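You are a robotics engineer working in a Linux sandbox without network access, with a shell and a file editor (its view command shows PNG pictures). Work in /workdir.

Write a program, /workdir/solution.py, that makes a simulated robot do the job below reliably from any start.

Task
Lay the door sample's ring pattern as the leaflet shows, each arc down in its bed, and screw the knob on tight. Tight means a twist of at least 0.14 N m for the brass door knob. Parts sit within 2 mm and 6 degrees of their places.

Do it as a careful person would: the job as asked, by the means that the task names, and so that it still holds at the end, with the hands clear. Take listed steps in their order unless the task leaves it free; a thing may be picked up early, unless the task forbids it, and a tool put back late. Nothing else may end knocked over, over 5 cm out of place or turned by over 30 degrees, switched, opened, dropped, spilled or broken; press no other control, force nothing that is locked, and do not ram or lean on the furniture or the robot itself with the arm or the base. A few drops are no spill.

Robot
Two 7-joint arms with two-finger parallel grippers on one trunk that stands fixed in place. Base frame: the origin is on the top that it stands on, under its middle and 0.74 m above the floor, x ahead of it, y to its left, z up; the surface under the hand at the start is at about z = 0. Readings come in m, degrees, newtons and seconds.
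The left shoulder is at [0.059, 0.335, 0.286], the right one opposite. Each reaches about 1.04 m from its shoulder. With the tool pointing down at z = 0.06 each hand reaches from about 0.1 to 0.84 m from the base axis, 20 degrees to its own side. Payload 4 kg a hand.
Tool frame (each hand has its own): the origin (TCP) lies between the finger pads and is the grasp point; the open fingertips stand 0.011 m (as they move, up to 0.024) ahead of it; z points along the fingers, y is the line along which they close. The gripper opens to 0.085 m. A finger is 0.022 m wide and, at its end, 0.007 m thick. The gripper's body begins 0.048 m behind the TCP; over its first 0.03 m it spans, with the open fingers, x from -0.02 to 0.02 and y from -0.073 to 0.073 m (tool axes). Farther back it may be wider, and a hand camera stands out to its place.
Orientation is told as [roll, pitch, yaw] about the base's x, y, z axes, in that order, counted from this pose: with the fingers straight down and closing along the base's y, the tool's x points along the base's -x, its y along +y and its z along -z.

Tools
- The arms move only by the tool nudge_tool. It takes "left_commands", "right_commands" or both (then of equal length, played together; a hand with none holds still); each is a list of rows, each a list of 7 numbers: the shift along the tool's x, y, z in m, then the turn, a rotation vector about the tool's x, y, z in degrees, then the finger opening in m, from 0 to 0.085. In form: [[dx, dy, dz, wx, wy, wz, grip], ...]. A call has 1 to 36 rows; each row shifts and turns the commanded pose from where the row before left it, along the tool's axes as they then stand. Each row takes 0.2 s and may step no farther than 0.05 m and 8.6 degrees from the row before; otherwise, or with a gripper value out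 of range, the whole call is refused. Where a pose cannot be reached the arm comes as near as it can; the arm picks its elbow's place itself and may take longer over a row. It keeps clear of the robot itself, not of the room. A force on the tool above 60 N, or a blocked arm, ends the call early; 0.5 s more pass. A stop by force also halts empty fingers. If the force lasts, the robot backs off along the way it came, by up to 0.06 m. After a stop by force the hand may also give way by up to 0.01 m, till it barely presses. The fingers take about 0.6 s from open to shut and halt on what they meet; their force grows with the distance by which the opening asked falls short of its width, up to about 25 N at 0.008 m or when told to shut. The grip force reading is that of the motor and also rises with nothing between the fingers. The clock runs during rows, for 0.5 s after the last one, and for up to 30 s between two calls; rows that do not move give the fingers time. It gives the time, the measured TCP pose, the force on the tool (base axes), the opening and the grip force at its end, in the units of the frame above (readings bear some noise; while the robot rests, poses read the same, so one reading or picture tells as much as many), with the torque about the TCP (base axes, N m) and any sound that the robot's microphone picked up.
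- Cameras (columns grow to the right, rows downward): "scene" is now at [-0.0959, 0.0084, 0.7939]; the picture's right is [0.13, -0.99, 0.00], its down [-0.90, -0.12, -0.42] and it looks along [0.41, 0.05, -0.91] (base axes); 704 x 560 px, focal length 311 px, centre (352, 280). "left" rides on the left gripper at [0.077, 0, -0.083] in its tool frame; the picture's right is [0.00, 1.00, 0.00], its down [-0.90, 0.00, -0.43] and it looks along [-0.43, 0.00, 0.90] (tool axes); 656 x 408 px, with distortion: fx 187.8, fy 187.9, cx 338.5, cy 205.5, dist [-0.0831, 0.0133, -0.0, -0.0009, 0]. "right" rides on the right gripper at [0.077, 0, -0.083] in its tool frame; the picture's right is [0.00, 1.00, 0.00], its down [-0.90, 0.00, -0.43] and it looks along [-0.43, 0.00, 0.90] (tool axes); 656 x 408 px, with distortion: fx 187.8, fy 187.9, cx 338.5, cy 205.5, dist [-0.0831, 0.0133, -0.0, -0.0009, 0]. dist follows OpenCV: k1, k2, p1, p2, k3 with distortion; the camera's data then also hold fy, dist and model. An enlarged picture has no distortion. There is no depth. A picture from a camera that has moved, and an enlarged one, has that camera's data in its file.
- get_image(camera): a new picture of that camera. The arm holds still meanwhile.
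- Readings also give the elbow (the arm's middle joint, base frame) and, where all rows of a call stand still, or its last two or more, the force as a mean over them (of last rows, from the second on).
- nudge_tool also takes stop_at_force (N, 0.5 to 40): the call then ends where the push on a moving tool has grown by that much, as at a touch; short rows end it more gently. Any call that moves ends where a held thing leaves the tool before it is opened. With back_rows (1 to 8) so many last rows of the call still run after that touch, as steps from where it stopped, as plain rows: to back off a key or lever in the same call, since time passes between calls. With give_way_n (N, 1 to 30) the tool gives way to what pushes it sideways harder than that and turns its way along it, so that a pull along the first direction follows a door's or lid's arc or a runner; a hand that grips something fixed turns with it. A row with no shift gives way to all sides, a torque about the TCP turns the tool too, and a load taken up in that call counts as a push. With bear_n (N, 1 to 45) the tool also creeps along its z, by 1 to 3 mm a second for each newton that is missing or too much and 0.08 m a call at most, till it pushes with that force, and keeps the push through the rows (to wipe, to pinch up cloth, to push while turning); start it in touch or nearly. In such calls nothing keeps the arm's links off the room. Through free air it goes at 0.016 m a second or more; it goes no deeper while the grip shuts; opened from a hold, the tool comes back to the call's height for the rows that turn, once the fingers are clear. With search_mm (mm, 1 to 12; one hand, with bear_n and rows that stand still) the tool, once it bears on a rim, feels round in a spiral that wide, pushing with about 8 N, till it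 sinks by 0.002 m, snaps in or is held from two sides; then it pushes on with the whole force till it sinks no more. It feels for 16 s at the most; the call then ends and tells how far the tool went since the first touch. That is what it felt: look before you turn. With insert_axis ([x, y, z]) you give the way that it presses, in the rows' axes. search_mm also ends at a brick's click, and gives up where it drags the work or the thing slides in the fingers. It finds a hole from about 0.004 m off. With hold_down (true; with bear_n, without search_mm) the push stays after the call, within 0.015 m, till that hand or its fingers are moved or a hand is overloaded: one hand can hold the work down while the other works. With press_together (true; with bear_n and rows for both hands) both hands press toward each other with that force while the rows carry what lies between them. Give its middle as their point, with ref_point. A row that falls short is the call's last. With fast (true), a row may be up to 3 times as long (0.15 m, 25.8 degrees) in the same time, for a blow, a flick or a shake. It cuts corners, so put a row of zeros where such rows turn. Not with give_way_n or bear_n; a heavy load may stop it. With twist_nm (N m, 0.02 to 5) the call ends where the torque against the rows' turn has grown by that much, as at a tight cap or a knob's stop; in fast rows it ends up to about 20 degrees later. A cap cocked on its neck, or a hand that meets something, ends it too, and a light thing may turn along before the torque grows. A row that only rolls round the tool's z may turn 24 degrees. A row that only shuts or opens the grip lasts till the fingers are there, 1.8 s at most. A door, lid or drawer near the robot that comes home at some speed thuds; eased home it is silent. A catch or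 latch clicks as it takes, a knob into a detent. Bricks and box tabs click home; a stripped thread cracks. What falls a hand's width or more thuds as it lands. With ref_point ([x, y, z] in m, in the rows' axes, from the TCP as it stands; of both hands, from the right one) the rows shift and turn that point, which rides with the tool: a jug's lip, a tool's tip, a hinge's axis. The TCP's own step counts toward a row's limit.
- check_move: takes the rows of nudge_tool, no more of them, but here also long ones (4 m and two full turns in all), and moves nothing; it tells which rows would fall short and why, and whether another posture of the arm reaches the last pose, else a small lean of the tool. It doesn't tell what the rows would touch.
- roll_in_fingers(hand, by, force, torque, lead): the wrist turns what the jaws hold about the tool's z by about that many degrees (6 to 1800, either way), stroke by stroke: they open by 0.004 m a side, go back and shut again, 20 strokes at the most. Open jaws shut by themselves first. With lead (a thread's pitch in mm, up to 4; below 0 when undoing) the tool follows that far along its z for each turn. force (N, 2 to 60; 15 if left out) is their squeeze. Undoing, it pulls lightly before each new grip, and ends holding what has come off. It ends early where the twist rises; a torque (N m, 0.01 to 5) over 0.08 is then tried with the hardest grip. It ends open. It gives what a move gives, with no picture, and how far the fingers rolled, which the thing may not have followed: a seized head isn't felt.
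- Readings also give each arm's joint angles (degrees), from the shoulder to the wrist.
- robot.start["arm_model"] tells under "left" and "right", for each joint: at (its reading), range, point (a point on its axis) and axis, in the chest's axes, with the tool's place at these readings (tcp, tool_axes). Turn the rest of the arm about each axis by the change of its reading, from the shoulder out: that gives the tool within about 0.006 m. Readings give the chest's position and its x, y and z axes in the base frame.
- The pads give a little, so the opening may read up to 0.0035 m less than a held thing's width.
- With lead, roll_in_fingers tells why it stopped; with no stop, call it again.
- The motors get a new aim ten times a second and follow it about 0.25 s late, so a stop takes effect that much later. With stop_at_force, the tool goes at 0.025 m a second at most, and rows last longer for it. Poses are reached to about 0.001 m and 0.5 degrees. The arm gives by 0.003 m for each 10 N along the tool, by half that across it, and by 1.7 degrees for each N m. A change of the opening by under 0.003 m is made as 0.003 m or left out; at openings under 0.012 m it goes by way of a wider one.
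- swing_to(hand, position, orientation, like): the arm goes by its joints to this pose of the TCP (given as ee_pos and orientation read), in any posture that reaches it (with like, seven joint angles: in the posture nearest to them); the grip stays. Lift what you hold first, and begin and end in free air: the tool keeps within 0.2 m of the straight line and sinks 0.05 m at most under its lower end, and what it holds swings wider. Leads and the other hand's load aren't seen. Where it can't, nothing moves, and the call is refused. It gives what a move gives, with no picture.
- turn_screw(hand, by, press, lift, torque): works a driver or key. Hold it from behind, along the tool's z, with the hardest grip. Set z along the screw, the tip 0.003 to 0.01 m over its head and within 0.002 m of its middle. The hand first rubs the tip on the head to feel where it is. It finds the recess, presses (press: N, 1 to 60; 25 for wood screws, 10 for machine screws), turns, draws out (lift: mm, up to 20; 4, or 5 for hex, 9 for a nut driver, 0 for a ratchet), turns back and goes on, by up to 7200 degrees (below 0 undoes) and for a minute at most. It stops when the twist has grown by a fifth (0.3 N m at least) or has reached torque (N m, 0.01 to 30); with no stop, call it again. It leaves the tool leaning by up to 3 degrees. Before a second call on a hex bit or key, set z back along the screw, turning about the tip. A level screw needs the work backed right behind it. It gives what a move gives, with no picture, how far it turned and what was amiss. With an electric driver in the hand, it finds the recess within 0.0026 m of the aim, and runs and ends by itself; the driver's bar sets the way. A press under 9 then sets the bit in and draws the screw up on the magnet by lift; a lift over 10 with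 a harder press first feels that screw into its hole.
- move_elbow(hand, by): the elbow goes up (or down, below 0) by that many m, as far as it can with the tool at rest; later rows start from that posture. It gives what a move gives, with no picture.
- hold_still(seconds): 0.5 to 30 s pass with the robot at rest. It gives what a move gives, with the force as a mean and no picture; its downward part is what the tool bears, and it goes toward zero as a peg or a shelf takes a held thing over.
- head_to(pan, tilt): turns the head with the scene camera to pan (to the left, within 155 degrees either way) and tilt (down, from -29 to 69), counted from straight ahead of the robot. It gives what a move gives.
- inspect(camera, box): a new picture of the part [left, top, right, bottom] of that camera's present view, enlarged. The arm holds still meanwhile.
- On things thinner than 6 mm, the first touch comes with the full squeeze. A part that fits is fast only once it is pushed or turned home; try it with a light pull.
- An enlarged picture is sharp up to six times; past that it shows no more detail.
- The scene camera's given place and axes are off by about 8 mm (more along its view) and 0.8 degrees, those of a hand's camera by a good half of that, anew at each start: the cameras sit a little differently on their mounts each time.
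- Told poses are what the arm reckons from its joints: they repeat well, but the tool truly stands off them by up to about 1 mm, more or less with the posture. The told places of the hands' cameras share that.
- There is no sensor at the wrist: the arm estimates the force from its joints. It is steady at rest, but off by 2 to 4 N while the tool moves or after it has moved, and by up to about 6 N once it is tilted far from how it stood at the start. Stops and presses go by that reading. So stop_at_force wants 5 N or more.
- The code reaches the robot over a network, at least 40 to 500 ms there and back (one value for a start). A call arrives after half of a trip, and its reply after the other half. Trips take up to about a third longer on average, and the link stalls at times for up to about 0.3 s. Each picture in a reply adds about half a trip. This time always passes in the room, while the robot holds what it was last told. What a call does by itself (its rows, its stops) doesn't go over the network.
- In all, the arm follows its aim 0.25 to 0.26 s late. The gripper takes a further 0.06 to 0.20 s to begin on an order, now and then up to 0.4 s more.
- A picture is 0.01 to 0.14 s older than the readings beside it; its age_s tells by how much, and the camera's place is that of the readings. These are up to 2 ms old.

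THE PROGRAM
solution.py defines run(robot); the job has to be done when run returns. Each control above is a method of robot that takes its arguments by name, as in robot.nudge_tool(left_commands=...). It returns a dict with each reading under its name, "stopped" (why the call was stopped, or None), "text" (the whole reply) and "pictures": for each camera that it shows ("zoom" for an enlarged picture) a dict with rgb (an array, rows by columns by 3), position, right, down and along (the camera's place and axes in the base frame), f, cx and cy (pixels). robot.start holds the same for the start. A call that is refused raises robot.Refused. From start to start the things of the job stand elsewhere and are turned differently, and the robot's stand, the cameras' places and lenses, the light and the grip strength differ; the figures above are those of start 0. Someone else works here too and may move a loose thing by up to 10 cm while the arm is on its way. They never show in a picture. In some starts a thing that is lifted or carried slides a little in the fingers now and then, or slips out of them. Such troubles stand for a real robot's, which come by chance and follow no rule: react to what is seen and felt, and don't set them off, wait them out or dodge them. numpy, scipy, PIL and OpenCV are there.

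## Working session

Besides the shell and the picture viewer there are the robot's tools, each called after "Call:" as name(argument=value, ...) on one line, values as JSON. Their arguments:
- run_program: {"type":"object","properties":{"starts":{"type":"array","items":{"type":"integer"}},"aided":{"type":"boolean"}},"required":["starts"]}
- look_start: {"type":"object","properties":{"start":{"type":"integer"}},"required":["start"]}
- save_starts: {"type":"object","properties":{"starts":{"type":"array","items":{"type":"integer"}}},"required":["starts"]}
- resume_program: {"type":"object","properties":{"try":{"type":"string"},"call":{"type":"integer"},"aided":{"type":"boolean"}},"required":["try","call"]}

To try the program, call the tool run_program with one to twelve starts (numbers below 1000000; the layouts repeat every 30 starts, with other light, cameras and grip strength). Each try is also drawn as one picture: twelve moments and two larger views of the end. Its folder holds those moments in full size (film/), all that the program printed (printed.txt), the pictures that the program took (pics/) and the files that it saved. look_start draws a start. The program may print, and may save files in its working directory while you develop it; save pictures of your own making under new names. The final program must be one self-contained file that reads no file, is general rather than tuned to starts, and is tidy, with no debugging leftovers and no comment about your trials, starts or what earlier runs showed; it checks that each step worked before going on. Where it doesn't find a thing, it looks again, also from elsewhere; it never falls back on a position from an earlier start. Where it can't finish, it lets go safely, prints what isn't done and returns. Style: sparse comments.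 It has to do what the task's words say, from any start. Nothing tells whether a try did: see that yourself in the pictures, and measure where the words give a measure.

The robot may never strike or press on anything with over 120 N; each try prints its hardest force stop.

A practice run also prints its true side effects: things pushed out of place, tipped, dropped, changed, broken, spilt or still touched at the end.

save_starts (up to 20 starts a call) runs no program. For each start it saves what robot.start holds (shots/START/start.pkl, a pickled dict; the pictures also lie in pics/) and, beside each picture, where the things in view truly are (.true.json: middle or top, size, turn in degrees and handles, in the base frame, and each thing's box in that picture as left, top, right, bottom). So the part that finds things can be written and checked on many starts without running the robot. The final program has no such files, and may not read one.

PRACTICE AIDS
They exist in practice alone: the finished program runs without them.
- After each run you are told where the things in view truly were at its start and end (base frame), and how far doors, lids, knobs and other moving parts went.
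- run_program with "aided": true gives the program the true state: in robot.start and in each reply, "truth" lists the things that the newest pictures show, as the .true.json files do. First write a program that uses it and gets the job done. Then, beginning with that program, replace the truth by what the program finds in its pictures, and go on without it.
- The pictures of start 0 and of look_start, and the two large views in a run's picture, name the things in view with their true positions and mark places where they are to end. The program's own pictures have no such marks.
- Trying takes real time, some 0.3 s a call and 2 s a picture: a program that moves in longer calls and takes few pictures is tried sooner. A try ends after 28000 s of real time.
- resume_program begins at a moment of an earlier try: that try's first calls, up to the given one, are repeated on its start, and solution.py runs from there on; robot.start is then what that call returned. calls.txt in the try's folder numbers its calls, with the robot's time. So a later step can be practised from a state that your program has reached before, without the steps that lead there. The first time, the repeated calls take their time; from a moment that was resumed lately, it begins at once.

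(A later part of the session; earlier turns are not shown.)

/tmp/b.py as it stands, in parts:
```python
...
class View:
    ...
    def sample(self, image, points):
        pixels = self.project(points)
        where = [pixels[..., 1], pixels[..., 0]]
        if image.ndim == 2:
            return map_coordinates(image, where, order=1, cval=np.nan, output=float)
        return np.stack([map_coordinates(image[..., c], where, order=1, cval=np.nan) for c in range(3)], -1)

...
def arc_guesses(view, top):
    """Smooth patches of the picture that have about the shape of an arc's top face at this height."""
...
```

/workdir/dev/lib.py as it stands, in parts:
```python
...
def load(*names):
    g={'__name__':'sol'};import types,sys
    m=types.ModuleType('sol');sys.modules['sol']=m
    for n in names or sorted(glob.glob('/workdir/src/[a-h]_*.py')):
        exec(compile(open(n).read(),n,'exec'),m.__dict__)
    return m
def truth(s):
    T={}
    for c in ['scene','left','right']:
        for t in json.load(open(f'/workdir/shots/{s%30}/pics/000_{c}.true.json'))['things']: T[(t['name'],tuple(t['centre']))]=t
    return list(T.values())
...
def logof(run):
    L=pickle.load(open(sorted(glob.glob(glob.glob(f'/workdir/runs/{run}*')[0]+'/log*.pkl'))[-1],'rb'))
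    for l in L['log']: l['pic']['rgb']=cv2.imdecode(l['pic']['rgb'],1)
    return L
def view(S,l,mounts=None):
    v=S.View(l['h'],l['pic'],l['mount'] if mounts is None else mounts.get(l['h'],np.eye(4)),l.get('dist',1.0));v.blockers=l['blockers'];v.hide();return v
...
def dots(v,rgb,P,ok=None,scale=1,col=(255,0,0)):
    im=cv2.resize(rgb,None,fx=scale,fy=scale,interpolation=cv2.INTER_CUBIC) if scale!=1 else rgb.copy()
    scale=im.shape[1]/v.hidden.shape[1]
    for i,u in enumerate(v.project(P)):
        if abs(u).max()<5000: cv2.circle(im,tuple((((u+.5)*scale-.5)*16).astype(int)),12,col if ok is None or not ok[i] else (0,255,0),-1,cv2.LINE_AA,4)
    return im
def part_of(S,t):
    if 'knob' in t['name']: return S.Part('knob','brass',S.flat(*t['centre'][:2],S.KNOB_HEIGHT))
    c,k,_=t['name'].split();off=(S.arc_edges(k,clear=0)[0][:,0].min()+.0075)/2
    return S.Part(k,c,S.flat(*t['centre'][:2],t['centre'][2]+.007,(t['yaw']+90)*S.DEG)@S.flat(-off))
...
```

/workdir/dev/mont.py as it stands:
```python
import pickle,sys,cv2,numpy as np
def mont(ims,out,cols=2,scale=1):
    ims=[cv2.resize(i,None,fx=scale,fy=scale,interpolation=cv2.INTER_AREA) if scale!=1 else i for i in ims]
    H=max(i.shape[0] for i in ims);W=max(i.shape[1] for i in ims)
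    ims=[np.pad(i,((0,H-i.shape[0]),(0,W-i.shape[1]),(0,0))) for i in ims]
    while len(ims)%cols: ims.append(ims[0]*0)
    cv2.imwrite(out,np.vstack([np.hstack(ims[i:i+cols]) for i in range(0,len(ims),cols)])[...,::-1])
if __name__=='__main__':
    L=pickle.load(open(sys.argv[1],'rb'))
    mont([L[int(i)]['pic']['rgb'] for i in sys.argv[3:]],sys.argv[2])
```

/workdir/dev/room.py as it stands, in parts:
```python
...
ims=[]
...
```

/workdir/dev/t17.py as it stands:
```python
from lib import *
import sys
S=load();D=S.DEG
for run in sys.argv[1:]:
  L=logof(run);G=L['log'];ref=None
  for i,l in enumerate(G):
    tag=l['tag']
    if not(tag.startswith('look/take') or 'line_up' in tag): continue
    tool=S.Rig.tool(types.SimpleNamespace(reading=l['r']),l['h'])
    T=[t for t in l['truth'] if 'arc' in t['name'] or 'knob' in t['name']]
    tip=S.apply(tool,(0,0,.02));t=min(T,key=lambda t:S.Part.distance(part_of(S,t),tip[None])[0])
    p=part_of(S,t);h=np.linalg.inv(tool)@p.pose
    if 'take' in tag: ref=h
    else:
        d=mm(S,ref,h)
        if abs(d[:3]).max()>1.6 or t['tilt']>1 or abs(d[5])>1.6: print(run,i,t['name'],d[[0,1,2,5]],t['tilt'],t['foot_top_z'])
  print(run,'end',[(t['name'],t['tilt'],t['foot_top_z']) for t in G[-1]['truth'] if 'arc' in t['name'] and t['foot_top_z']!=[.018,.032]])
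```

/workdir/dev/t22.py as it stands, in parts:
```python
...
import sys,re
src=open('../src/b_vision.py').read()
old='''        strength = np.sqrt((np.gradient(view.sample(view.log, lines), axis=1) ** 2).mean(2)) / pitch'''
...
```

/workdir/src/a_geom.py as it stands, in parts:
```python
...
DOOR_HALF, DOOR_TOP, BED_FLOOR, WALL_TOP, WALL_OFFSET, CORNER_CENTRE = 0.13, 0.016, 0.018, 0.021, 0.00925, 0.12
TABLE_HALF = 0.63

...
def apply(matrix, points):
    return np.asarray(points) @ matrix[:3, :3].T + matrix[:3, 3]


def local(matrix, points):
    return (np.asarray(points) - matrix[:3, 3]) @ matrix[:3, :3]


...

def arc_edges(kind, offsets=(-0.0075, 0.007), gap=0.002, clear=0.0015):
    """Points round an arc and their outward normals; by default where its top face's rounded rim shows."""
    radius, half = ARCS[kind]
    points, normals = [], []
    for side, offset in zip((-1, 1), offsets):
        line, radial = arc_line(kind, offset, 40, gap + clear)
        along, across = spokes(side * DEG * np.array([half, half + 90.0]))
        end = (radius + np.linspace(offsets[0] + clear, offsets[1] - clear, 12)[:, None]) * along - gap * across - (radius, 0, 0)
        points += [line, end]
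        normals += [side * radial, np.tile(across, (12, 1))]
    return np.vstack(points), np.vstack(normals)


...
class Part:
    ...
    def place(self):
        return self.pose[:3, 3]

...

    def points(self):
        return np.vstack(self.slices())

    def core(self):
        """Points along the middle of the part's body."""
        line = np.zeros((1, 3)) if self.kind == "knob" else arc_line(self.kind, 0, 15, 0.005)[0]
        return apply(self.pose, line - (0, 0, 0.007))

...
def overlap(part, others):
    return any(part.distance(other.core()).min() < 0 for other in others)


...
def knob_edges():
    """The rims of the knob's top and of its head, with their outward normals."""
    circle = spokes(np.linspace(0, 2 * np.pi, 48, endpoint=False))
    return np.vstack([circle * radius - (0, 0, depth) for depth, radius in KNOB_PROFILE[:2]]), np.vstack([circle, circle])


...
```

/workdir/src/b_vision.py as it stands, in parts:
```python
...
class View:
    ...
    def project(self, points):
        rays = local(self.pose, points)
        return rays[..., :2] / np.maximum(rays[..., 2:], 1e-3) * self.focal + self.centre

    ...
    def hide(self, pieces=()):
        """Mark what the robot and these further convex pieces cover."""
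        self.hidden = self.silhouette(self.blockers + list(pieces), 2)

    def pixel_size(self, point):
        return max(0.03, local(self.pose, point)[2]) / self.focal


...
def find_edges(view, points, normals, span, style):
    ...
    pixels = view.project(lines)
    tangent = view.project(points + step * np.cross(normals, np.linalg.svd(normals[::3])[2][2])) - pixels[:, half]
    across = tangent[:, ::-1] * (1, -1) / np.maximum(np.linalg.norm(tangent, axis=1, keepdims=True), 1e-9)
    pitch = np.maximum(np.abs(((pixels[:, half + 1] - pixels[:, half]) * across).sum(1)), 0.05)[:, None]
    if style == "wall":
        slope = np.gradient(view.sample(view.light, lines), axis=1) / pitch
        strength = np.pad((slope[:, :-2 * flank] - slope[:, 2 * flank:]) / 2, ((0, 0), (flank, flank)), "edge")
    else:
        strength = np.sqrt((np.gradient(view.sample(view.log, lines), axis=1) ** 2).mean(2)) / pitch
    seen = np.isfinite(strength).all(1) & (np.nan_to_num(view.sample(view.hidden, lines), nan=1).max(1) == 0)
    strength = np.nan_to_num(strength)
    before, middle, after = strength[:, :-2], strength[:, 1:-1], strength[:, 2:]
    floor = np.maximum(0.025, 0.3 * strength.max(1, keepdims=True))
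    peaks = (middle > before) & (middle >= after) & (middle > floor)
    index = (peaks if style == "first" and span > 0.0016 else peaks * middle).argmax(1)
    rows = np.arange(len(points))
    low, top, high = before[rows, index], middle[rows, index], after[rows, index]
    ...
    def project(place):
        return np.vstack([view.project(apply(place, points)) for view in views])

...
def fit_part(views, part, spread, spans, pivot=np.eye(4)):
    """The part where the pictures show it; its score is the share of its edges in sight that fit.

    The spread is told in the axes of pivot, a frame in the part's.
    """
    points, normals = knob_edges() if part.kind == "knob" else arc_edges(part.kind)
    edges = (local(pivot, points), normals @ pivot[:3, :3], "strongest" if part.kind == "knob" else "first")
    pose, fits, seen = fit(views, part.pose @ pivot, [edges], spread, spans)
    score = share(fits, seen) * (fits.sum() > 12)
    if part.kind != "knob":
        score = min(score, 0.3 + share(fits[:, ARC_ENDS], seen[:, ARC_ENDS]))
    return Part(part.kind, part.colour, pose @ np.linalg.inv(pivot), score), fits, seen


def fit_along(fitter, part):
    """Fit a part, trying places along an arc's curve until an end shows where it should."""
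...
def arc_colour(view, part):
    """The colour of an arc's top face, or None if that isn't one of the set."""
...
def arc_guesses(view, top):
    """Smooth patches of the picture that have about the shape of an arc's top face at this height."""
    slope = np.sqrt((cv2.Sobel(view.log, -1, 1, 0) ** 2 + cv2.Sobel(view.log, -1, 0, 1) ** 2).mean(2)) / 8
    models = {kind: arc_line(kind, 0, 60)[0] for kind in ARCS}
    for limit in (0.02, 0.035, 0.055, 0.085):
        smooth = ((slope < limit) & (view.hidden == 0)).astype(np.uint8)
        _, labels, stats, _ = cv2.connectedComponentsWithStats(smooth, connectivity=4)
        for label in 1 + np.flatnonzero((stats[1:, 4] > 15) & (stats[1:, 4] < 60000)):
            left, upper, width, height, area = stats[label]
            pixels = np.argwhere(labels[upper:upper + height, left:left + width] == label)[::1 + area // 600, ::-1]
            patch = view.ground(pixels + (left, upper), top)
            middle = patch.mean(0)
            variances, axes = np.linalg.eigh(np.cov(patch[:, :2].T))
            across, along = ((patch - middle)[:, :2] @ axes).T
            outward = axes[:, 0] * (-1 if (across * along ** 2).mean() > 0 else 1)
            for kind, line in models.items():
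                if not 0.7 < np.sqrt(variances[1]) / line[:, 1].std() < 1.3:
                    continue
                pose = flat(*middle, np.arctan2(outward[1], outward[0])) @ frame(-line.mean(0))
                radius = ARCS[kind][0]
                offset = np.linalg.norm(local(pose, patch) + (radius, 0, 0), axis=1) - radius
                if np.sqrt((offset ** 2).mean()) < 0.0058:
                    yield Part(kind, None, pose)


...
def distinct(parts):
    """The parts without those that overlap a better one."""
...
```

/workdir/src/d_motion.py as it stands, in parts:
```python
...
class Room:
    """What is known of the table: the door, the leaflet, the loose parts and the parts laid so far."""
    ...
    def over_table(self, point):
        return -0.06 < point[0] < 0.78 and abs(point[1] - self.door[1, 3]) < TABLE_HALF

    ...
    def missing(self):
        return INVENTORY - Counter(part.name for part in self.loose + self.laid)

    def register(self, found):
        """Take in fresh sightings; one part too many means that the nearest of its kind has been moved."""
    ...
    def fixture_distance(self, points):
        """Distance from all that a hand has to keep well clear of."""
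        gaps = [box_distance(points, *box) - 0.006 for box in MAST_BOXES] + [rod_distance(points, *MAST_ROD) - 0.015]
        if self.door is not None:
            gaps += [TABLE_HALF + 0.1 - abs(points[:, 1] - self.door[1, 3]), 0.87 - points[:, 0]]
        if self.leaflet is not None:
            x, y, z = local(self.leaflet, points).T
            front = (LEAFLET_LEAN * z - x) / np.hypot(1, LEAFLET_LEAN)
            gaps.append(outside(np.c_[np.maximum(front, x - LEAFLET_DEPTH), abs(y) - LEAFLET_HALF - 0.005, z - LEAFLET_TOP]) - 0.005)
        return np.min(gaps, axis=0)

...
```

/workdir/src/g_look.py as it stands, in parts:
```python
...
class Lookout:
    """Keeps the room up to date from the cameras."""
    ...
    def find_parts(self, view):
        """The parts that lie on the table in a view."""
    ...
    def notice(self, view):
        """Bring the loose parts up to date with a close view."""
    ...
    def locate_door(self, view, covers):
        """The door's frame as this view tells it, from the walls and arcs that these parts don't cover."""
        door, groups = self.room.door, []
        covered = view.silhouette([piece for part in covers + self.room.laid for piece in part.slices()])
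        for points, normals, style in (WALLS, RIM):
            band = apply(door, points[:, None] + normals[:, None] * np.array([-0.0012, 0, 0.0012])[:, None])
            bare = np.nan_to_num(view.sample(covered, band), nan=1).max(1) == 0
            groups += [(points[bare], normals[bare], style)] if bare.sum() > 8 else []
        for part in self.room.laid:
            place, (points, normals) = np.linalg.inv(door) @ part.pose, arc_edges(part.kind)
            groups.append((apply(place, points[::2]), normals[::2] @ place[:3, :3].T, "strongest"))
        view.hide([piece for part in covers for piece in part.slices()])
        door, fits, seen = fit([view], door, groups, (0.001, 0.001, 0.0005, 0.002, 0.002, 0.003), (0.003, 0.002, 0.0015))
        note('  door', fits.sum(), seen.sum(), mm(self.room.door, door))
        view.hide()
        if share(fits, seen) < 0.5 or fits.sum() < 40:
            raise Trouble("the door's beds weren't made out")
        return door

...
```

```bash
cd /workdir/dev; cat room.py | head -30; python - <<'E'
from lib import *
S=load();ims=[]
for run in ['018_start5','018_start6','014_start1','014_start2','015_start3','014_start0']:
    L=logof(run);G=L['log'];print(run,L['door'][:2,3].round(3),L['leaflet'][:2,3].round(3))
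    xs=np.arange(1.0,-.25,-.0025);ys=np.arange(.85,-.85,-.0025)
    X,Y=np.meshgrid(xs,ys,indexing='ij');P=np.stack([X,Y,0*X],-1);out=np.zeros(X.shape+(3,))
    for l in [g for g in G[:9] if g['h']=='scene']:
        v=view(S,l,L['mounts']);im=np.exp(v.sample(v.log,P))-12;ok=np.isfinite(im).all(-1)&(np.nan_to_num(v.sample(v.hidden,P),nan=1)==0);out[ok]=im[ok]
    out=np.uint8(np.clip(out*1.5,0,255)).copy()
    for x in(.7,.8,.9): cv2.line(out,(0,int((1-x)/.0025)),(60,int((1-x)/.0025)),(255,0,0));cv2.line(out,(500,int((1-x)/.0025)),(700,int((1-x)/.0025)),(255,0,0))
    ims.append(out)
mont(ims,'../v/a.png',cols=3)
E
python - <<'E'
from lib import *
P=np.array([t['centre'] for s in range(20) for t in truth(s) if 'leaf' not in t['name']]);print(P.min(0),P.max(0))
E
```

```text
import pickle,numpy as np,cv2
from mont import mont
def proj(p,X):
    R=np.array([p['right'],p['down'],p['along']]).T;x=(X-p['position'])@R
    return x[...,:2]/np.maximum(x[...,2:],1e-3)*p['f']+[p['cx']-.5,p['cy']-.5]
ims=[]
for s in (5,2):
    p=pickle.load(open(f'../shots/{s}/start.pkl','rb'))['pictures']['scene']
    for z in (0,-.74):
        Y,X=np.meshgrid(np.arange(1.2,-1.4,-.004),np.arange(1.4,-.8,-.004))
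        uv=proj(p,np.stack([X,Y,X*0+z],-1)).astype(np.float32)
        im=cv2.remap(p['rgb'],uv[...,0],uv[...,1],cv2.INTER_CUBIC)
        for v in np.arange(-1.2,1.3,.2):
            j=int(round((1.2-v)/.004));im[::4,min(j,649)]=255;cv2.putText(im,'%.1f'%v,(j,10),0,.35,(255,255,0))
            i=int(round((1.4-v)/.004))
            if i<im.shape[0]: im[i,::4]=255;cv2.putText(im,'%.1f'%v,(0,i),0,.35,(255,255,0))
        ims.append(im)
mont(ims,'../v/a.png')
for s in range(20):
    p=pickle.load(open(f'../shots/{s}/start.pkl','rb'))['pictures']['scene'];print(s,list(p),p['position'])
018_start5 [0.36 0.1 ] [0.555 0.125]
018_start6 [ 0.31  -0.049] [ 0.487 -0.049]
014_start1 [0.36  0.101] [0.563 0.101]
014_start2 [ 0.36 -0.2 ] [ 0.564 -0.198]
015_start3 [0.36  0.001] [ 0.562 -0.006]
014_start0 [0.361 0.001] [0.564 0.028]
[ 0.047 -0.645  0.007] [0.623 0.64  0.019]
```

View /workdir/v/a.png

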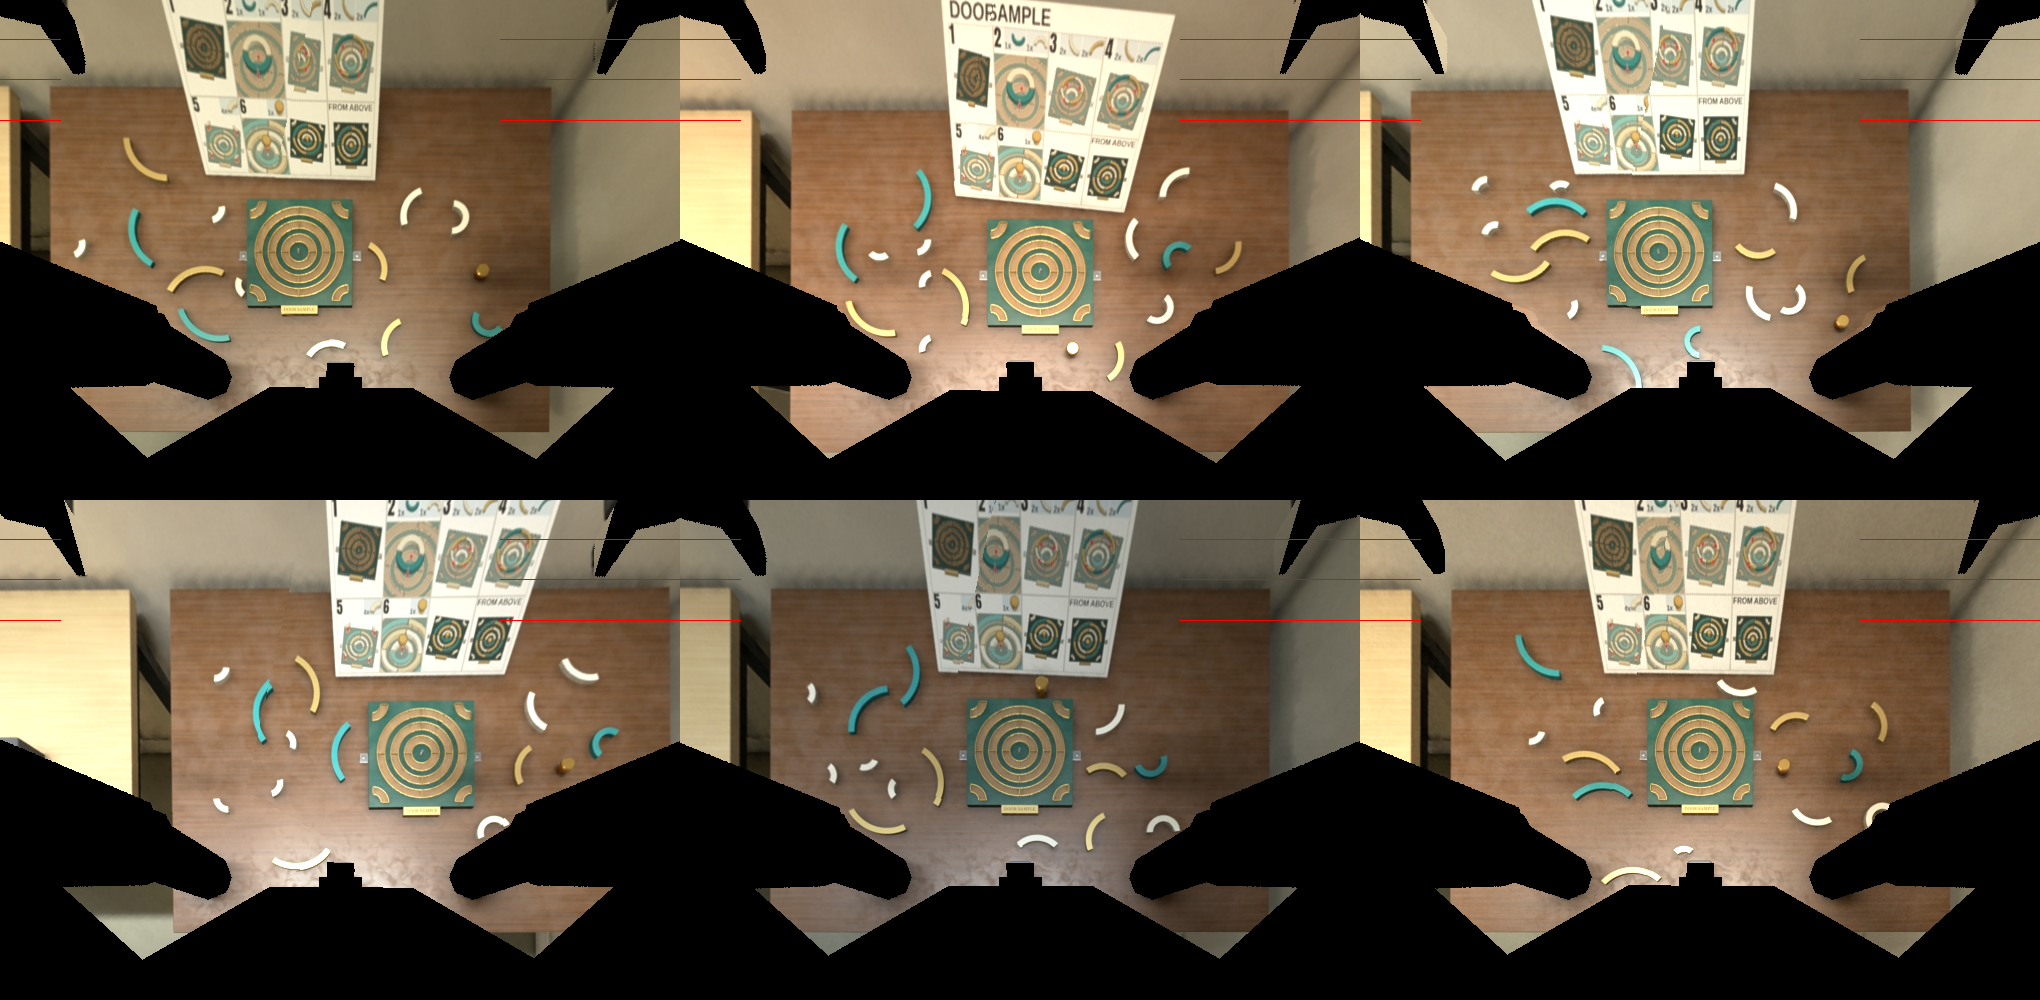

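```bash
cd /workdir; python - <<'E'
import re
def sub(f,a,b):
    s=open(f).read();assert s.count(a)==1,(f,a,s.count(a));open(f,'w').write(s.replace(a,b))
sub('src/b_vision.py','''        strength = np.sqrt((np.gradient(view.sample(view.log, lines), axis=1) ** 2).mean(2)) / pitch''','''        shades = np.exp(view.sample(view.log, lines))
        strength = np.sqrt((np.gradient(shades / shades.mean(1, keepdims=True), axis=1) ** 2).mean(2)) / pitch''')
sub('src/a_geom.py','offsets=(-0.0075, 0.007), gap=0.002,','offsets=(-0.0074, 0.0069), gap=0.002,')
sub('src/a_geom.py','TABLE_HALF = 0.63','TABLE_HALF, TABLE_BACK = 0.63, 0.415')
sub('src/d_motion.py','''        return -0.06 < point[0] < 0.78 and abs(point[1] - self.door[1, 3]) < TABLE_HALF''','''        x, y, _ = local(self.door, point)
        return abs(x) < TABLE_BACK - 0.025 and abs(y) < TABLE_HALF''')
sub('src/d_motion.py','''            gaps += [TABLE_HALF + 0.1 - abs(points[:, 1] - self.door[1, 3]), 0.87 - points[:, 0]]''','''            x, y, _ = local(self.door, points).T
            gaps += [TABLE_HALF + 0.1 - abs(y), TABLE_BACK - x]''')
sub('src/g_look.py','''        for part in self.room.laid:
            place''','''        for part in self.room.laid:
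            place''')
E
cd dev; python t17.py 018_start5 018_start6; grep -B3 -A3 SLID ../runs/018_start[56]/notes.txt | cut -d/ -f3- | cut -c1-120;  grep -h -B1 UNSEATED ../runs/018_start[56]/notes.txt; grep -h "check cream inner" ../runs/018_start[56]/notes.txt
```

```text
018_start5 113 cream inner arc [-0.9 -0.6  0.7 -0.4] 2 [0.036, 0.052]
018_start5 end [('cream corner arc', 0, [0.0, 0.014]), ('cream corner arc', 0, [0.0, 0.014])]
018_start6 60 cream middle arc [0.5 0.7 3.1 0.3] 0 [0.053, 0.067]
018_start6 61 cream middle arc [ 0.3 -0.   2.7  0.3] 0 [0.04, 0.054]
018_start6 81 gold middle arc [ 0.9  0.3 -1.8 -0.8] 2 [0.051, 0.066]
018_start6 82 gold middle arc [ 0.9  0.4 -1.4 -0.9] 2 [0.037, 0.053]
018_start6 97 cream inner arc [ 1.2 -0.3 -1.9  0.8] 4 [0.047, 0.064]
018_start6 98 cream inner arc [ 0.9 -0.3 -2.1  0.9] 4 [0.033, 0.05]
018_start6 139 cream corner arc [ 0.7  0.3 -0.5 -0.4] 2 [0.05, 0.065]
018_start6 140 cream corner arc [ 0.8  0.5  0.5 -0.4] 2 [0.037, 0.053]
018_start6 175 brass door knob [ -0.8  -0.7 -50.5  93.4] 0 [0.051, 0.088]
018_start6 176 brass door knob [ -0.5   0.2 -36.6  93.4] 0 [0.037, 0.074]
018_start6 end []
018_start5/notes.txt-width gold middle arc 0.016 0.0161 39.7 moved 0.0036 #47
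018_start5/notes.txt-gripped 0.93 0.9 0.9 -0.0 -0.0 0.0 -0.1 #48
018_start5/notes.txt-  held 0.91 -0.6 -1.9 0.0 0.0 -0.0 -1.1 #49
018_start5/notes.txt:SLID #49
018_start5/notes.txt-  door 347 426 -0.2 -0.0 -0.0 0.1 0.1 -0.0 #49
018_start5/notes.txt-  held 0.89 -0.2 -0.2 0.0 0.0 -0.0 0.0 #50
018_start5/notes.txt-  door 297 364 -0.1 0.1 -0.1 0.1 0.0 0.0 #50
--
018_start6/notes.txt-width cream inner arc 0.0174 0.0177 23.8 moved 0.0009 #96
018_start6/notes.txt-gripped 0.98 1.0 -0.2 -0.0 0.0 0.0 0.8 #97
018_start6/notes.txt-  held 0.85 -0.1 0.5 -0.0 0.0 0.0 2.9 #98
018_start6/notes.txt:SLID #98
018_start6/notes.txt-  door 300 357 0.3 0.0 0.0 0.2 0.2 0.0 #98
018_start6/notes.txt-  held 0.91 -0.2 -0.7 -0.0 0.0 0.0 -0.0 #99
018_start6/notes.txt-  door 245 285 0.4 -0.1 -0.3 0.3 0.2 0.0 #99
--
018_start6/notes.txt-  held 0.92 -0.4 -0.3 -0.0 -0.0 0.0 -0.1 #130
018_start6/notes.txt-  door 387 481 0.4 0.4 -0.7 0.1 0.1 0.2 #130
018_start6/notes.txt-  held 0.79 0.1 -2.3 -0.0 0.0 0.0 -1.2 #131
018_start6/notes.txt:SLID #131
018_start6/notes.txt-  door 349 433 0.2 0.8 -0.5 0.0 0.1 0.2 #131
018_start6/notes.txt-  seat False -0.5 -0.1 -3.5 -0.0 0.0 0.1 [-1.1, -0.2, 1.0] #131
018_start6/notes.txt-  rub 0.4 -0.4 -0.2 0.1 0.1 0.4 [-0.3, 0.3, 4.8] None #131
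  check cream inner arc 0.68 [-1.8  0.5 -0.5] 3.0 #109
UNSEATED cream inner arc #109
--
  check cream inner arc 0.66 [-0.5  0.2 -0.2] 3.3 #67
UNSEATED cream inner arc #67
  check cream inner arc 0.88 [-1.2 -0.1 -0.6] 0.4 #33
  check cream inner arc 0.69 [-0.4  0.2 -3. ] 0.7 #71
  check cream inner arc 0.68 [-1.8  0.5 -0.5] 3.0 #109
  check cream inner arc 0.7 [-2.7  0.4 -0.2] 0.8 #119
  check cream inner arc 0.73 [-2.8  0.3 -0.5] 0.6 #51
  check cream inner arc 0.66 [-0.5  0.2 -0.2] 3.3 #67
  check cream inner arc 0.89 [-0.4  0.2 -0.7] 0.5 #104
  check cream inner arc 0.93 [-0.3  0.5 -0.2] 0.4 #136
  check cream inner arc 0.77 [-0.3  1.  -0.2] 0.3 #168
```

```bash
cd /workdir; python - <<'E'
def sub(f,a,b):
    s=open(f).read();assert s.count(a)==1,(f,a,s.count(a));open(f,'w').write(s.replace(a,b))
sub('src/g_look.py','''            place, (points, normals) = np.linalg.inv(door) @ part.pose, arc_edges(part.kind)
''','''            place, (points, normals) = np.linalg.inv(door) @ part.pose, part.edges()
''')
sub('src/a_geom.py','''    def points(self):
''','''    def edges(self):
        return knob_edges() if self.kind == "knob" else arc_edges(self.kind)

    def points(self):
''')
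sub('src/b_vision.py','''    points, normals = knob_edges() if part.kind == "knob" else arc_edges(part.kind)
''','''    points, normals = part.edges()
''')
E
cd dev; cat >> lib.py <<'E'
def groups(G,key):
    out=[];last=-9
    for i,l in enumerate(G):
        if key in l['tag']:
            if i!=last+1 or len(out[-1])>=4 or G[last]['h']!=l['h']: out.append([])
            out[-1].append(i);last=i
    return out
def lookout(S,L,l):
    S.note=lambda *a:None;S.mm=lambda *a:''
    room=S.Room();room.door,room.leaflet=L['door'],L['leaflet']
    room.laid=[S.Part(*p) for p in l['laid']];room.loose=[S.Part(*p) for p in l['loose']]
    return S.Lookout(types.SimpleNamespace(room=room))
def true_of(S,p,T):
    T=[t for t in T if t['name'].replace('door ','')==p.name]
    if not T: return None,9
    t=min(T,key=lambda t:np.linalg.norm(part_of(S,t).place-p.place));return t,np.linalg.norm(part_of(S,t).place-p.place)
E
cat > t23.py <<'E'
from lib import *
import sys
S=load();R=[]
for run in sys.argv[1:]:
  L=logof(run);G=L['log']
  for g in groups(G,'check_beds'):
    K=lookout(S,L,G[g[0]]);V=[view(S,G[i]) for i in g]
    for v in V: v.told=K.room.door@np.linalg.inv(K.locate_door(v,[]))@v.told;v.hide()
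    for bed in K.room.laid:
        if bed.kind=='knob': continue
        p=S.fit_along(lambda q:S.fit_part(V,q,S.ANYHOW,(.0015,.0015,.0012))[0],bed);sh=(p.core()-bed.core())*1e3
        t,_=true_of(S,bed,sum((G[i]['truth'] for i in g),[]))
        r=(p.score,sh[[0,-1],2].max(),sh[:,2].max(),sh[:,2].min(),np.hypot(*sh.T[:2]).max())
        if t['foot_top_z']==[.018,.032]: R.append(r)
        if t['foot_top_z']!=[.018,.032] or r[0]<.8 or r[1]>.8 or r[3]<-1.5 or r[4]>1.3: print(run,g[0],bed.name,np.round(r,2),t['foot_top_z'])
print(len(R));print(np.percentile(R,[0,5,50,95,100],axis=0).round(2))
E
python t23.py 018_start5 018_start6
cat > t24.py <<'E'
from lib import *
import sys
S=load()
for run in sys.argv[1:]:
  L=logof(run);G=L['log'];names=[];sc=[]
  for i,l in enumerate(G):
    if not('overlook' in l['tag'] or 'scene' in l['tag'] or 'look_at' in l['tag'] or 'put_down' in l['tag']): continue
    K=lookout(S,L,l);K.room.loose=[];v=view(S,l,L['mounts']);F=K.find_parts(v)
    for p in F:
        t,d=true_of(S,p,l['truth'])
        if d>.012: print(run,i,l['tag'][:18],'PHANTOM',p.name,p.place.round(3),round(p.score,2),round(d,3))
        else: sc.append(p.score)
    if i<7: names+=F
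    if 'look_at' in l['tag'] or 'put_down' in l['tag']:
      for t in l['truth']:
        if 'leaf' in t['name'] or t['foot_top_z'][0]>.002 or not('arc' in t['name'] or 'knob' in t['name']): continue
        p=part_of(S,t);px=v.project(p.points())
        if px.min()<8 or (px+8>v.hidden.shape[::-1]).any() or v.sample(v.hidden,p.points()).any(): continue
        if not S.overlap(p,F): print(run,i,'missed',p.name,round(S.fit_part([v],p,S.ON_TABLE,(.006,.004,.002))[0].score,2))
  K.room.laid=[];K.room.register(S.distinct(names));print(run,'missing',dict(K.room.missing()),len(sc),np.percentile(sc,[0,1,5,20]).round(2))
E
python t24.py 018_start5 018_start6
```

```text
018_start5 67 cream middle arc [ 0.9   1.43  1.43 -0.01  1.06] [0.017, 0.035]
68
[[ 0.86 -0.62 -0.47 -0.94  0.16]
 [ 0.9  -0.55 -0.4  -0.76  0.22]
 [ 0.93 -0.21 -0.03 -0.4   0.41]
 [ 0.97  0.12  0.61 -0.07  0.74]
 [ 1.    0.41  0.82  0.02  0.86]]
018_start5 51 missed cream middle arc 0.98
018_start5 52 missed cream middle arc 0.99
018_start5 83 missed teal outer arc 0.99
018_start5 86 missed teal outer arc 0.94
018_start5 87 missed teal outer arc 0.97
018_start5 missing {} 179 [0.66 0.72 0.82 0.93]
018_start6 122 missed gold outer arc 1.0
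018_start6 125 missed gold outer arc 1.0
018_start6 missing {} 173 [0.67 0.85 0.96 1.  ]
```

```bash
cd /workdir/dev; cat > t25.py <<'E'
from lib import *
import sys
S=load();ims=[]
for run,i in [('018_start5',51),('018_start5',56),('018_start5',83),('018_start5',89),('018_start6',122),('018_start6',125)]:
    L=logof(run);l=L['log'][i];v=view(S,l,L['mounts']);K=lookout(S,L,l)
    g=list(S.arc_guesses(v,.014));print(run,i,[(p.kind,round(S.fit_part([v],p,S.ON_TABLE,(.006,.004,.002))[0].score,2)) for p in g])
    old=list(K.room.loose);K.notice(v);print('   ',[(p.name,round(p.score,2)) for p in K.room.loose if p not in old],dict(K.room.missing()))
    slope=np.sqrt((cv2.Sobel(v.log,-1,1,0)**2+cv2.Sobel(v.log,-1,0,1)**2).mean(2))/8
    im=cv2.resize(l['pic']['rgb'],slope.shape[::-1]).copy();im[slope>.02]=(255,0,0);ims.append(im)
mont(ims,'../v/a.png',cols=3)
E
python t25.py
```

```text
018_start5 51 [('middle', np.float64(0.35)), ('middle', np.float64(0.34)), ('middle', np.float64(0.22)), ('corner', np.float64(0.79)), ('middle', np.float64(0.3)), ('middle', np.float64(0.3)), ('corner', np.float64(0.0)), ('middle', np.float64(0.23)), ('corner', np.float64(0.78)), ('middle', np.float64(0.29)), ('middle', np.float64(0.3)), ('corner', np.float64(0.0)), ('middle', np.float64(0.21)), ('corner', np.float64(0.79)), ('middle', np.float64(0.27)), ('middle', np.float64(0.38)), ('corner', np.float64(0.0)), ('middle', np.float64(0.21)), ('corner', np.float64(0.79))]
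    [('cream middle arc', np.float64(0.98))] {'cream corner arc': 3}
018_start5 56 [('middle', np.float64(0.42)), ('middle', np.float64(0.37)), ('corner', np.float64(0.33)), ('corner', np.float64(0.59)), ('corner', np.float64(0.44)), ('middle', np.float64(0.73)), ('corner', np.float64(0.48)), ('corner', np.float64(0.43)), ('middle', np.float64(0.45)), ('middle', np.float64(0.35)), ('outer', np.float64(0.5)), ('corner', np.float64(0.26)), ('corner', np.float64(0.32)), ('corner', np.float64(0.61)), ('middle', np.float64(0.73)), ('middle', np.float64(0.39)), ('middle', np.float64(0.32)), ('outer', np.float64(0.36)), ('corner', np.float64(0.23)), ('corner', np.float64(0.32)), ('corner', np.float64(0.62)), ('corner', np.float64(0.44)), ('middle', np.float64(0.73)), ('middle', np.float64(0.43)), ('middle', np.float64(0.38)), ('outer', np.float64(0.24)), ('middle', np.float64(0.41)), ('corner', np.float64(0.23)), ('corner', np.float64(0.17)), ('corner', np.float64(0.48)), ('corner', np.float64(0.45)), ('middle', np.float64(0.76))]
    [] {'cream middle arc': 1, 'cream corner arc': 3}
018_start5 83 [('corner', np.float64(0.38)), ('corner', np.float64(0.52)), ('corner', np.float64(0.66)), ('corner', np.float64(0.72)), ('corner', np.float64(0.52)), ('corner', np.float64(0.97)), ('corner', np.float64(0.55)), ('corner', np.float64(0.63)), ('corner', np.float64(0.25)), ('corner', np.float64(0.48)), ('corner', np.float64(0.7)), ('corner', np.float64(0.79)), ('corner', np.float64(0.97)), ('corner', np.float64(0.63)), ('corner', np.float64(0.97)), ('corner', np.float64(0.66)), ('corner', np.float64(0.63)), ('corner', np.float64(0.87)), ('corner', np.float64(0.97)), ('corner', np.float64(0.65)), ('corner', np.float64(0.66)), ('corner', np.float64(0.87))]
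    [('teal outer arc', np.float64(1.0)), ('gold outer arc', np.float64(0.94)), ('cream corner arc', np.float64(0.77))] {}
018_start5 89 [('middle', np.float64(0.34)), ('outer', np.float64(0.44)), ('outer', np.float64(0.3)), ('corner', np.float64(0.3)), ('corner', np.float64(0.44)), ('middle', np.float64(0.38)), ('corner', np.float64(0.85)), ('corner', np.float64(0.99)), ('corner', np.float64(0.5)), ('corner', np.float64(0.59)), ('middle', np.float64(0.3)), ('outer', np.float64(0.48)), ('outer', np.float64(0.3)), ('corner', np.float64(0.0)), ('outer', np.float64(0.3)), ('middle', np.float64(0.22)), ('corner', np.float64(0.79)), ('corner', np.float64(0.99)), ('middle', np.float64(0.51)), ('outer', np.float64(0.64)), ('outer', np.float64(0.42)), ('corner', np.float64(0.55)), ('corner', np.float64(0.47)), ('middle', np.float64(0.47)), ('corner', np.float64(0.85)), ('corner', np.float64(0.56)), ('corner', np.float64(0.55)), ('middle', np.float64(0.41)), ('outer', np.float64(0.46)), ('outer', np.float64(0.3)), ('corner', np.float64(0.43)), ('corner', np.float64(0.29)), ('corner', np.float64(0.3)), ('outer', np.float64(0.3)), ('middle', np.float64(0.13)), ('corner', np.float64(0.0)), ('corner', np.float64(0.81)), ('corner', np.float64(0.99)), ('outer', np.float64(0.8)), ('middle', np.float64(0.42)), ('middle', np.float64(0.27)), ('outer', np.float64(0.3)), ('corner', np.float64(0.3)), ('outer', np.float64(0.3)), ('middle', np.float64(0.15)), ('corner', np.float64(0.81)), ('corner', np.float64(0.97)), ('outer', np.float64(0.47))]
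    [('cream corner arc', np.float64(0.99)), ('gold outer arc', np.float64(1.0))] {'teal outer arc': 1}
018_start6 122 [('corner', np.float64(0.4)), ('corner', np.float64(0.3)), ('outer', np.float64(0.42)), ('corner', np.float64(0.51)), ('corner', np.float64(0.99)), ('corner', np.float64(0.3)), ('corner', np.float64(0.33)), ('corner', np.float64(0.31)), ('corner', np.float64(0.99)), ('corner', np.float64(0.3)), ('corner', np.float64(0.35)), ('corner', np.float64(0.99)), ('corner', np.float64(0.3)), ('corner', np.float64(0.37)), ('corner', np.float64(0.99))]
    [('cream corner arc', np.float64(0.99)), ('gold outer arc', np.float64(1.0))] {}
018_start6 125 [('outer', np.float64(0.27)), ('corner', np.float64(0.27)), ('corner', np.float64(0.27)), ('outer', np.float64(0.3)), ('corner', np.float64(0.29)), ('corner', np.float64(0.3)), ('corner', np.float64(0.27)), ('corner', np.float64(0.29))]
    [('gold outer arc', np.float64(1.0))] {}
```

View /workdir/v/a.png

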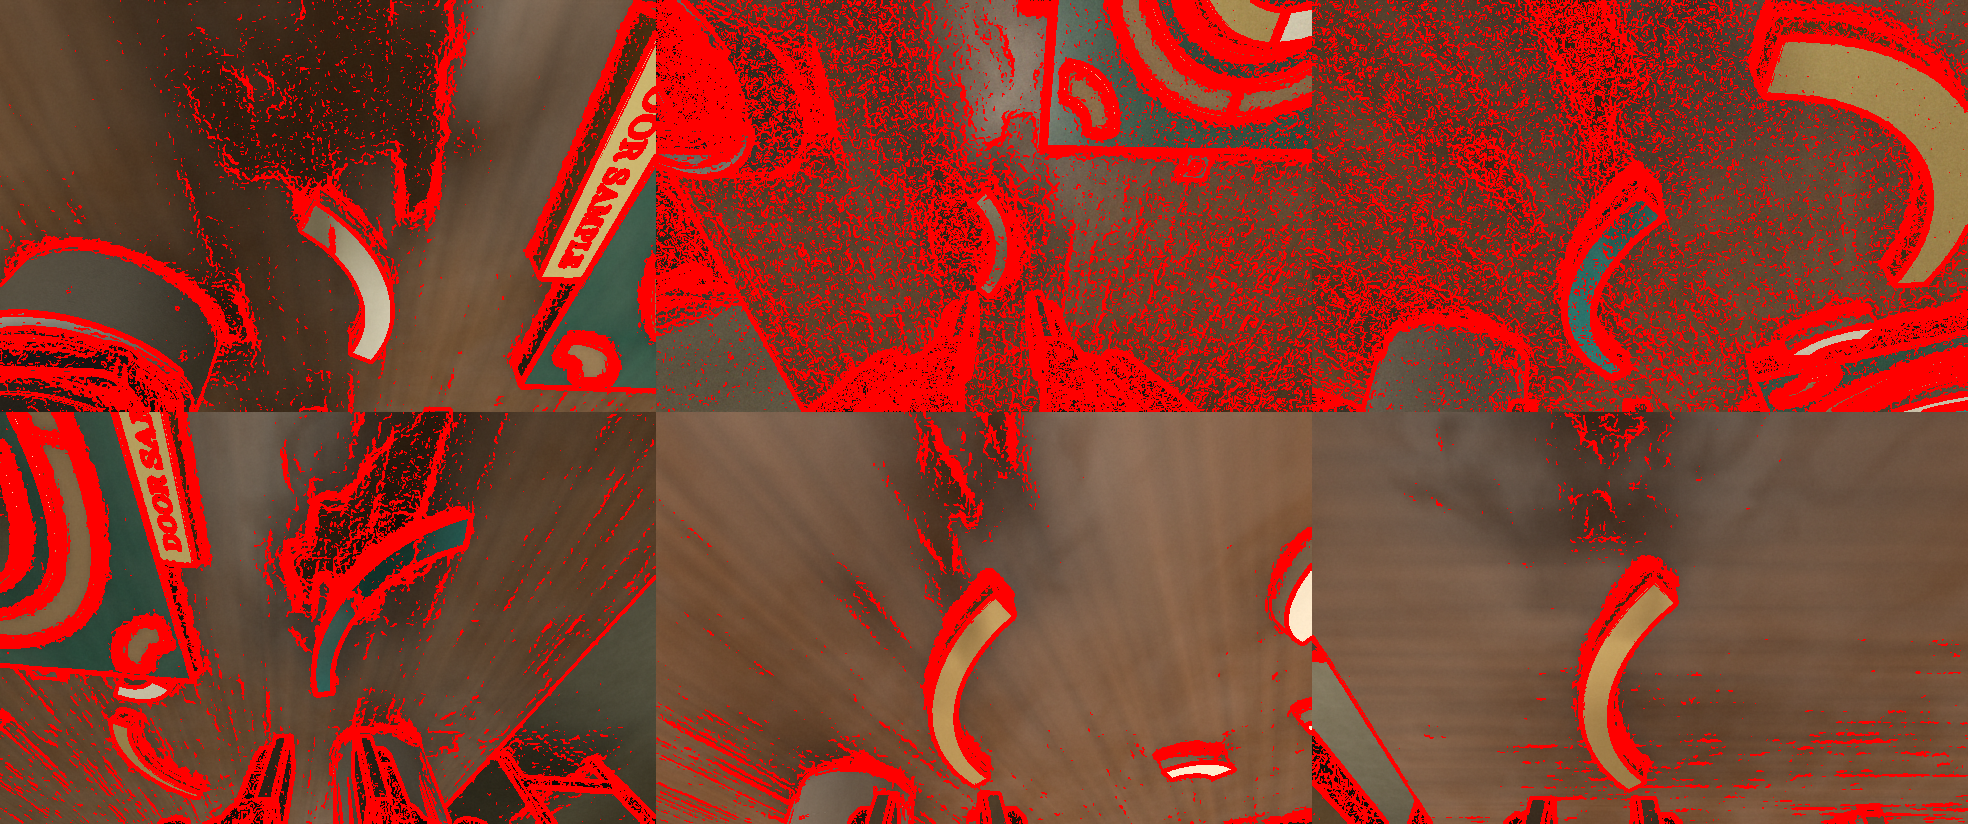

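```bash
cd /workdir; cat >> dev/lib.py <<'E'
def sub(f,a,b):
    f='/workdir/src/'+f;s=open(f).read();assert s.count(a)==1,(f,a,s.count(a));open(f,'w').write(s.replace(a,b))
E
cd dev; python - <<'E'
from lib import *
sub('b_vision.py','''            middle = patch.mean(0)
            variances, axes = np.linalg.eigh(np.cov(patch[:, :2].T))
''','''            weights = local(view.pose, patch)[:, 2] ** 3
            if weights.min() <= 0:
                continue
            middle = np.average(patch, 0, weights)
            variances, axes = np.linalg.eigh(np.cov(patch[:, :2].T, aweights=weights))
''')
sub('b_vision.py','(-1 if (across * along ** 2).mean() > 0 else 1)','(-1 if (across * along ** 2) @ weights > 0 else 1)')
E
python t24.py 018_start5 018_start6
cat > t26.py <<'E'
from lib import *
import sys
S=load();ims=[]
for a in sys.argv[1:]:
    run,i,name=a.split(':');L=logof(run);l=L['log'][int(i)];v=view(S,l,L['mounts'])
    p=min([S.Part(*q) for q in l['loose']]+[part_of(S,t) for t in l['truth'] if name in t['name']],key=lambda p:(name not in p.name)+np.linalg.norm(p.place-l['r'][l['h']+'_ee_pos']).round(1))
    f,fits,seen=S.fit_part([v],p,S.ON_TABLE,(.004,.002,.0015));print(a,f.score,seen.mean(),S.arc_colour(v,f),v.pixel_size(f.place))
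    im=np.uint8(255*(l['pic']['rgb']/255)**.6);c=v.project(f.place)*im.shape[1]/v.hidden.shape[1]
    im=dots(v,im,S.apply(f.pose,f.edges()[0]),fits[0],scale=2);c=(c*2).astype(int);ims.append(np.pad(im,((300,300),(300,300),(0,0)))[c[1]:c[1]+600,c[0]:c[0]+600])
mont(ims,'../v/a.png',cols=3)
E
python t26.py 018_start5:55:"cream middle" 018_start5:56:"cream middle" 018_start5:88:"teal outer"
```

```text
018_start5 missing {} 185 [0.66 0.72 0.82 0.93]
018_start6 missing {} 176 [0.67 0.85 0.96 1.  ]
018_start5:55:cream middle 0.8269230769230769 1.0 cream 0.0005219139132509975
018_start5:56:cream middle 0.693069306930693 0.9711538461538461 cream 0.0009063159703198882
018_start5:88:teal outer 0.3 0.6634615384615384 teal 0.0004428934081844623
```

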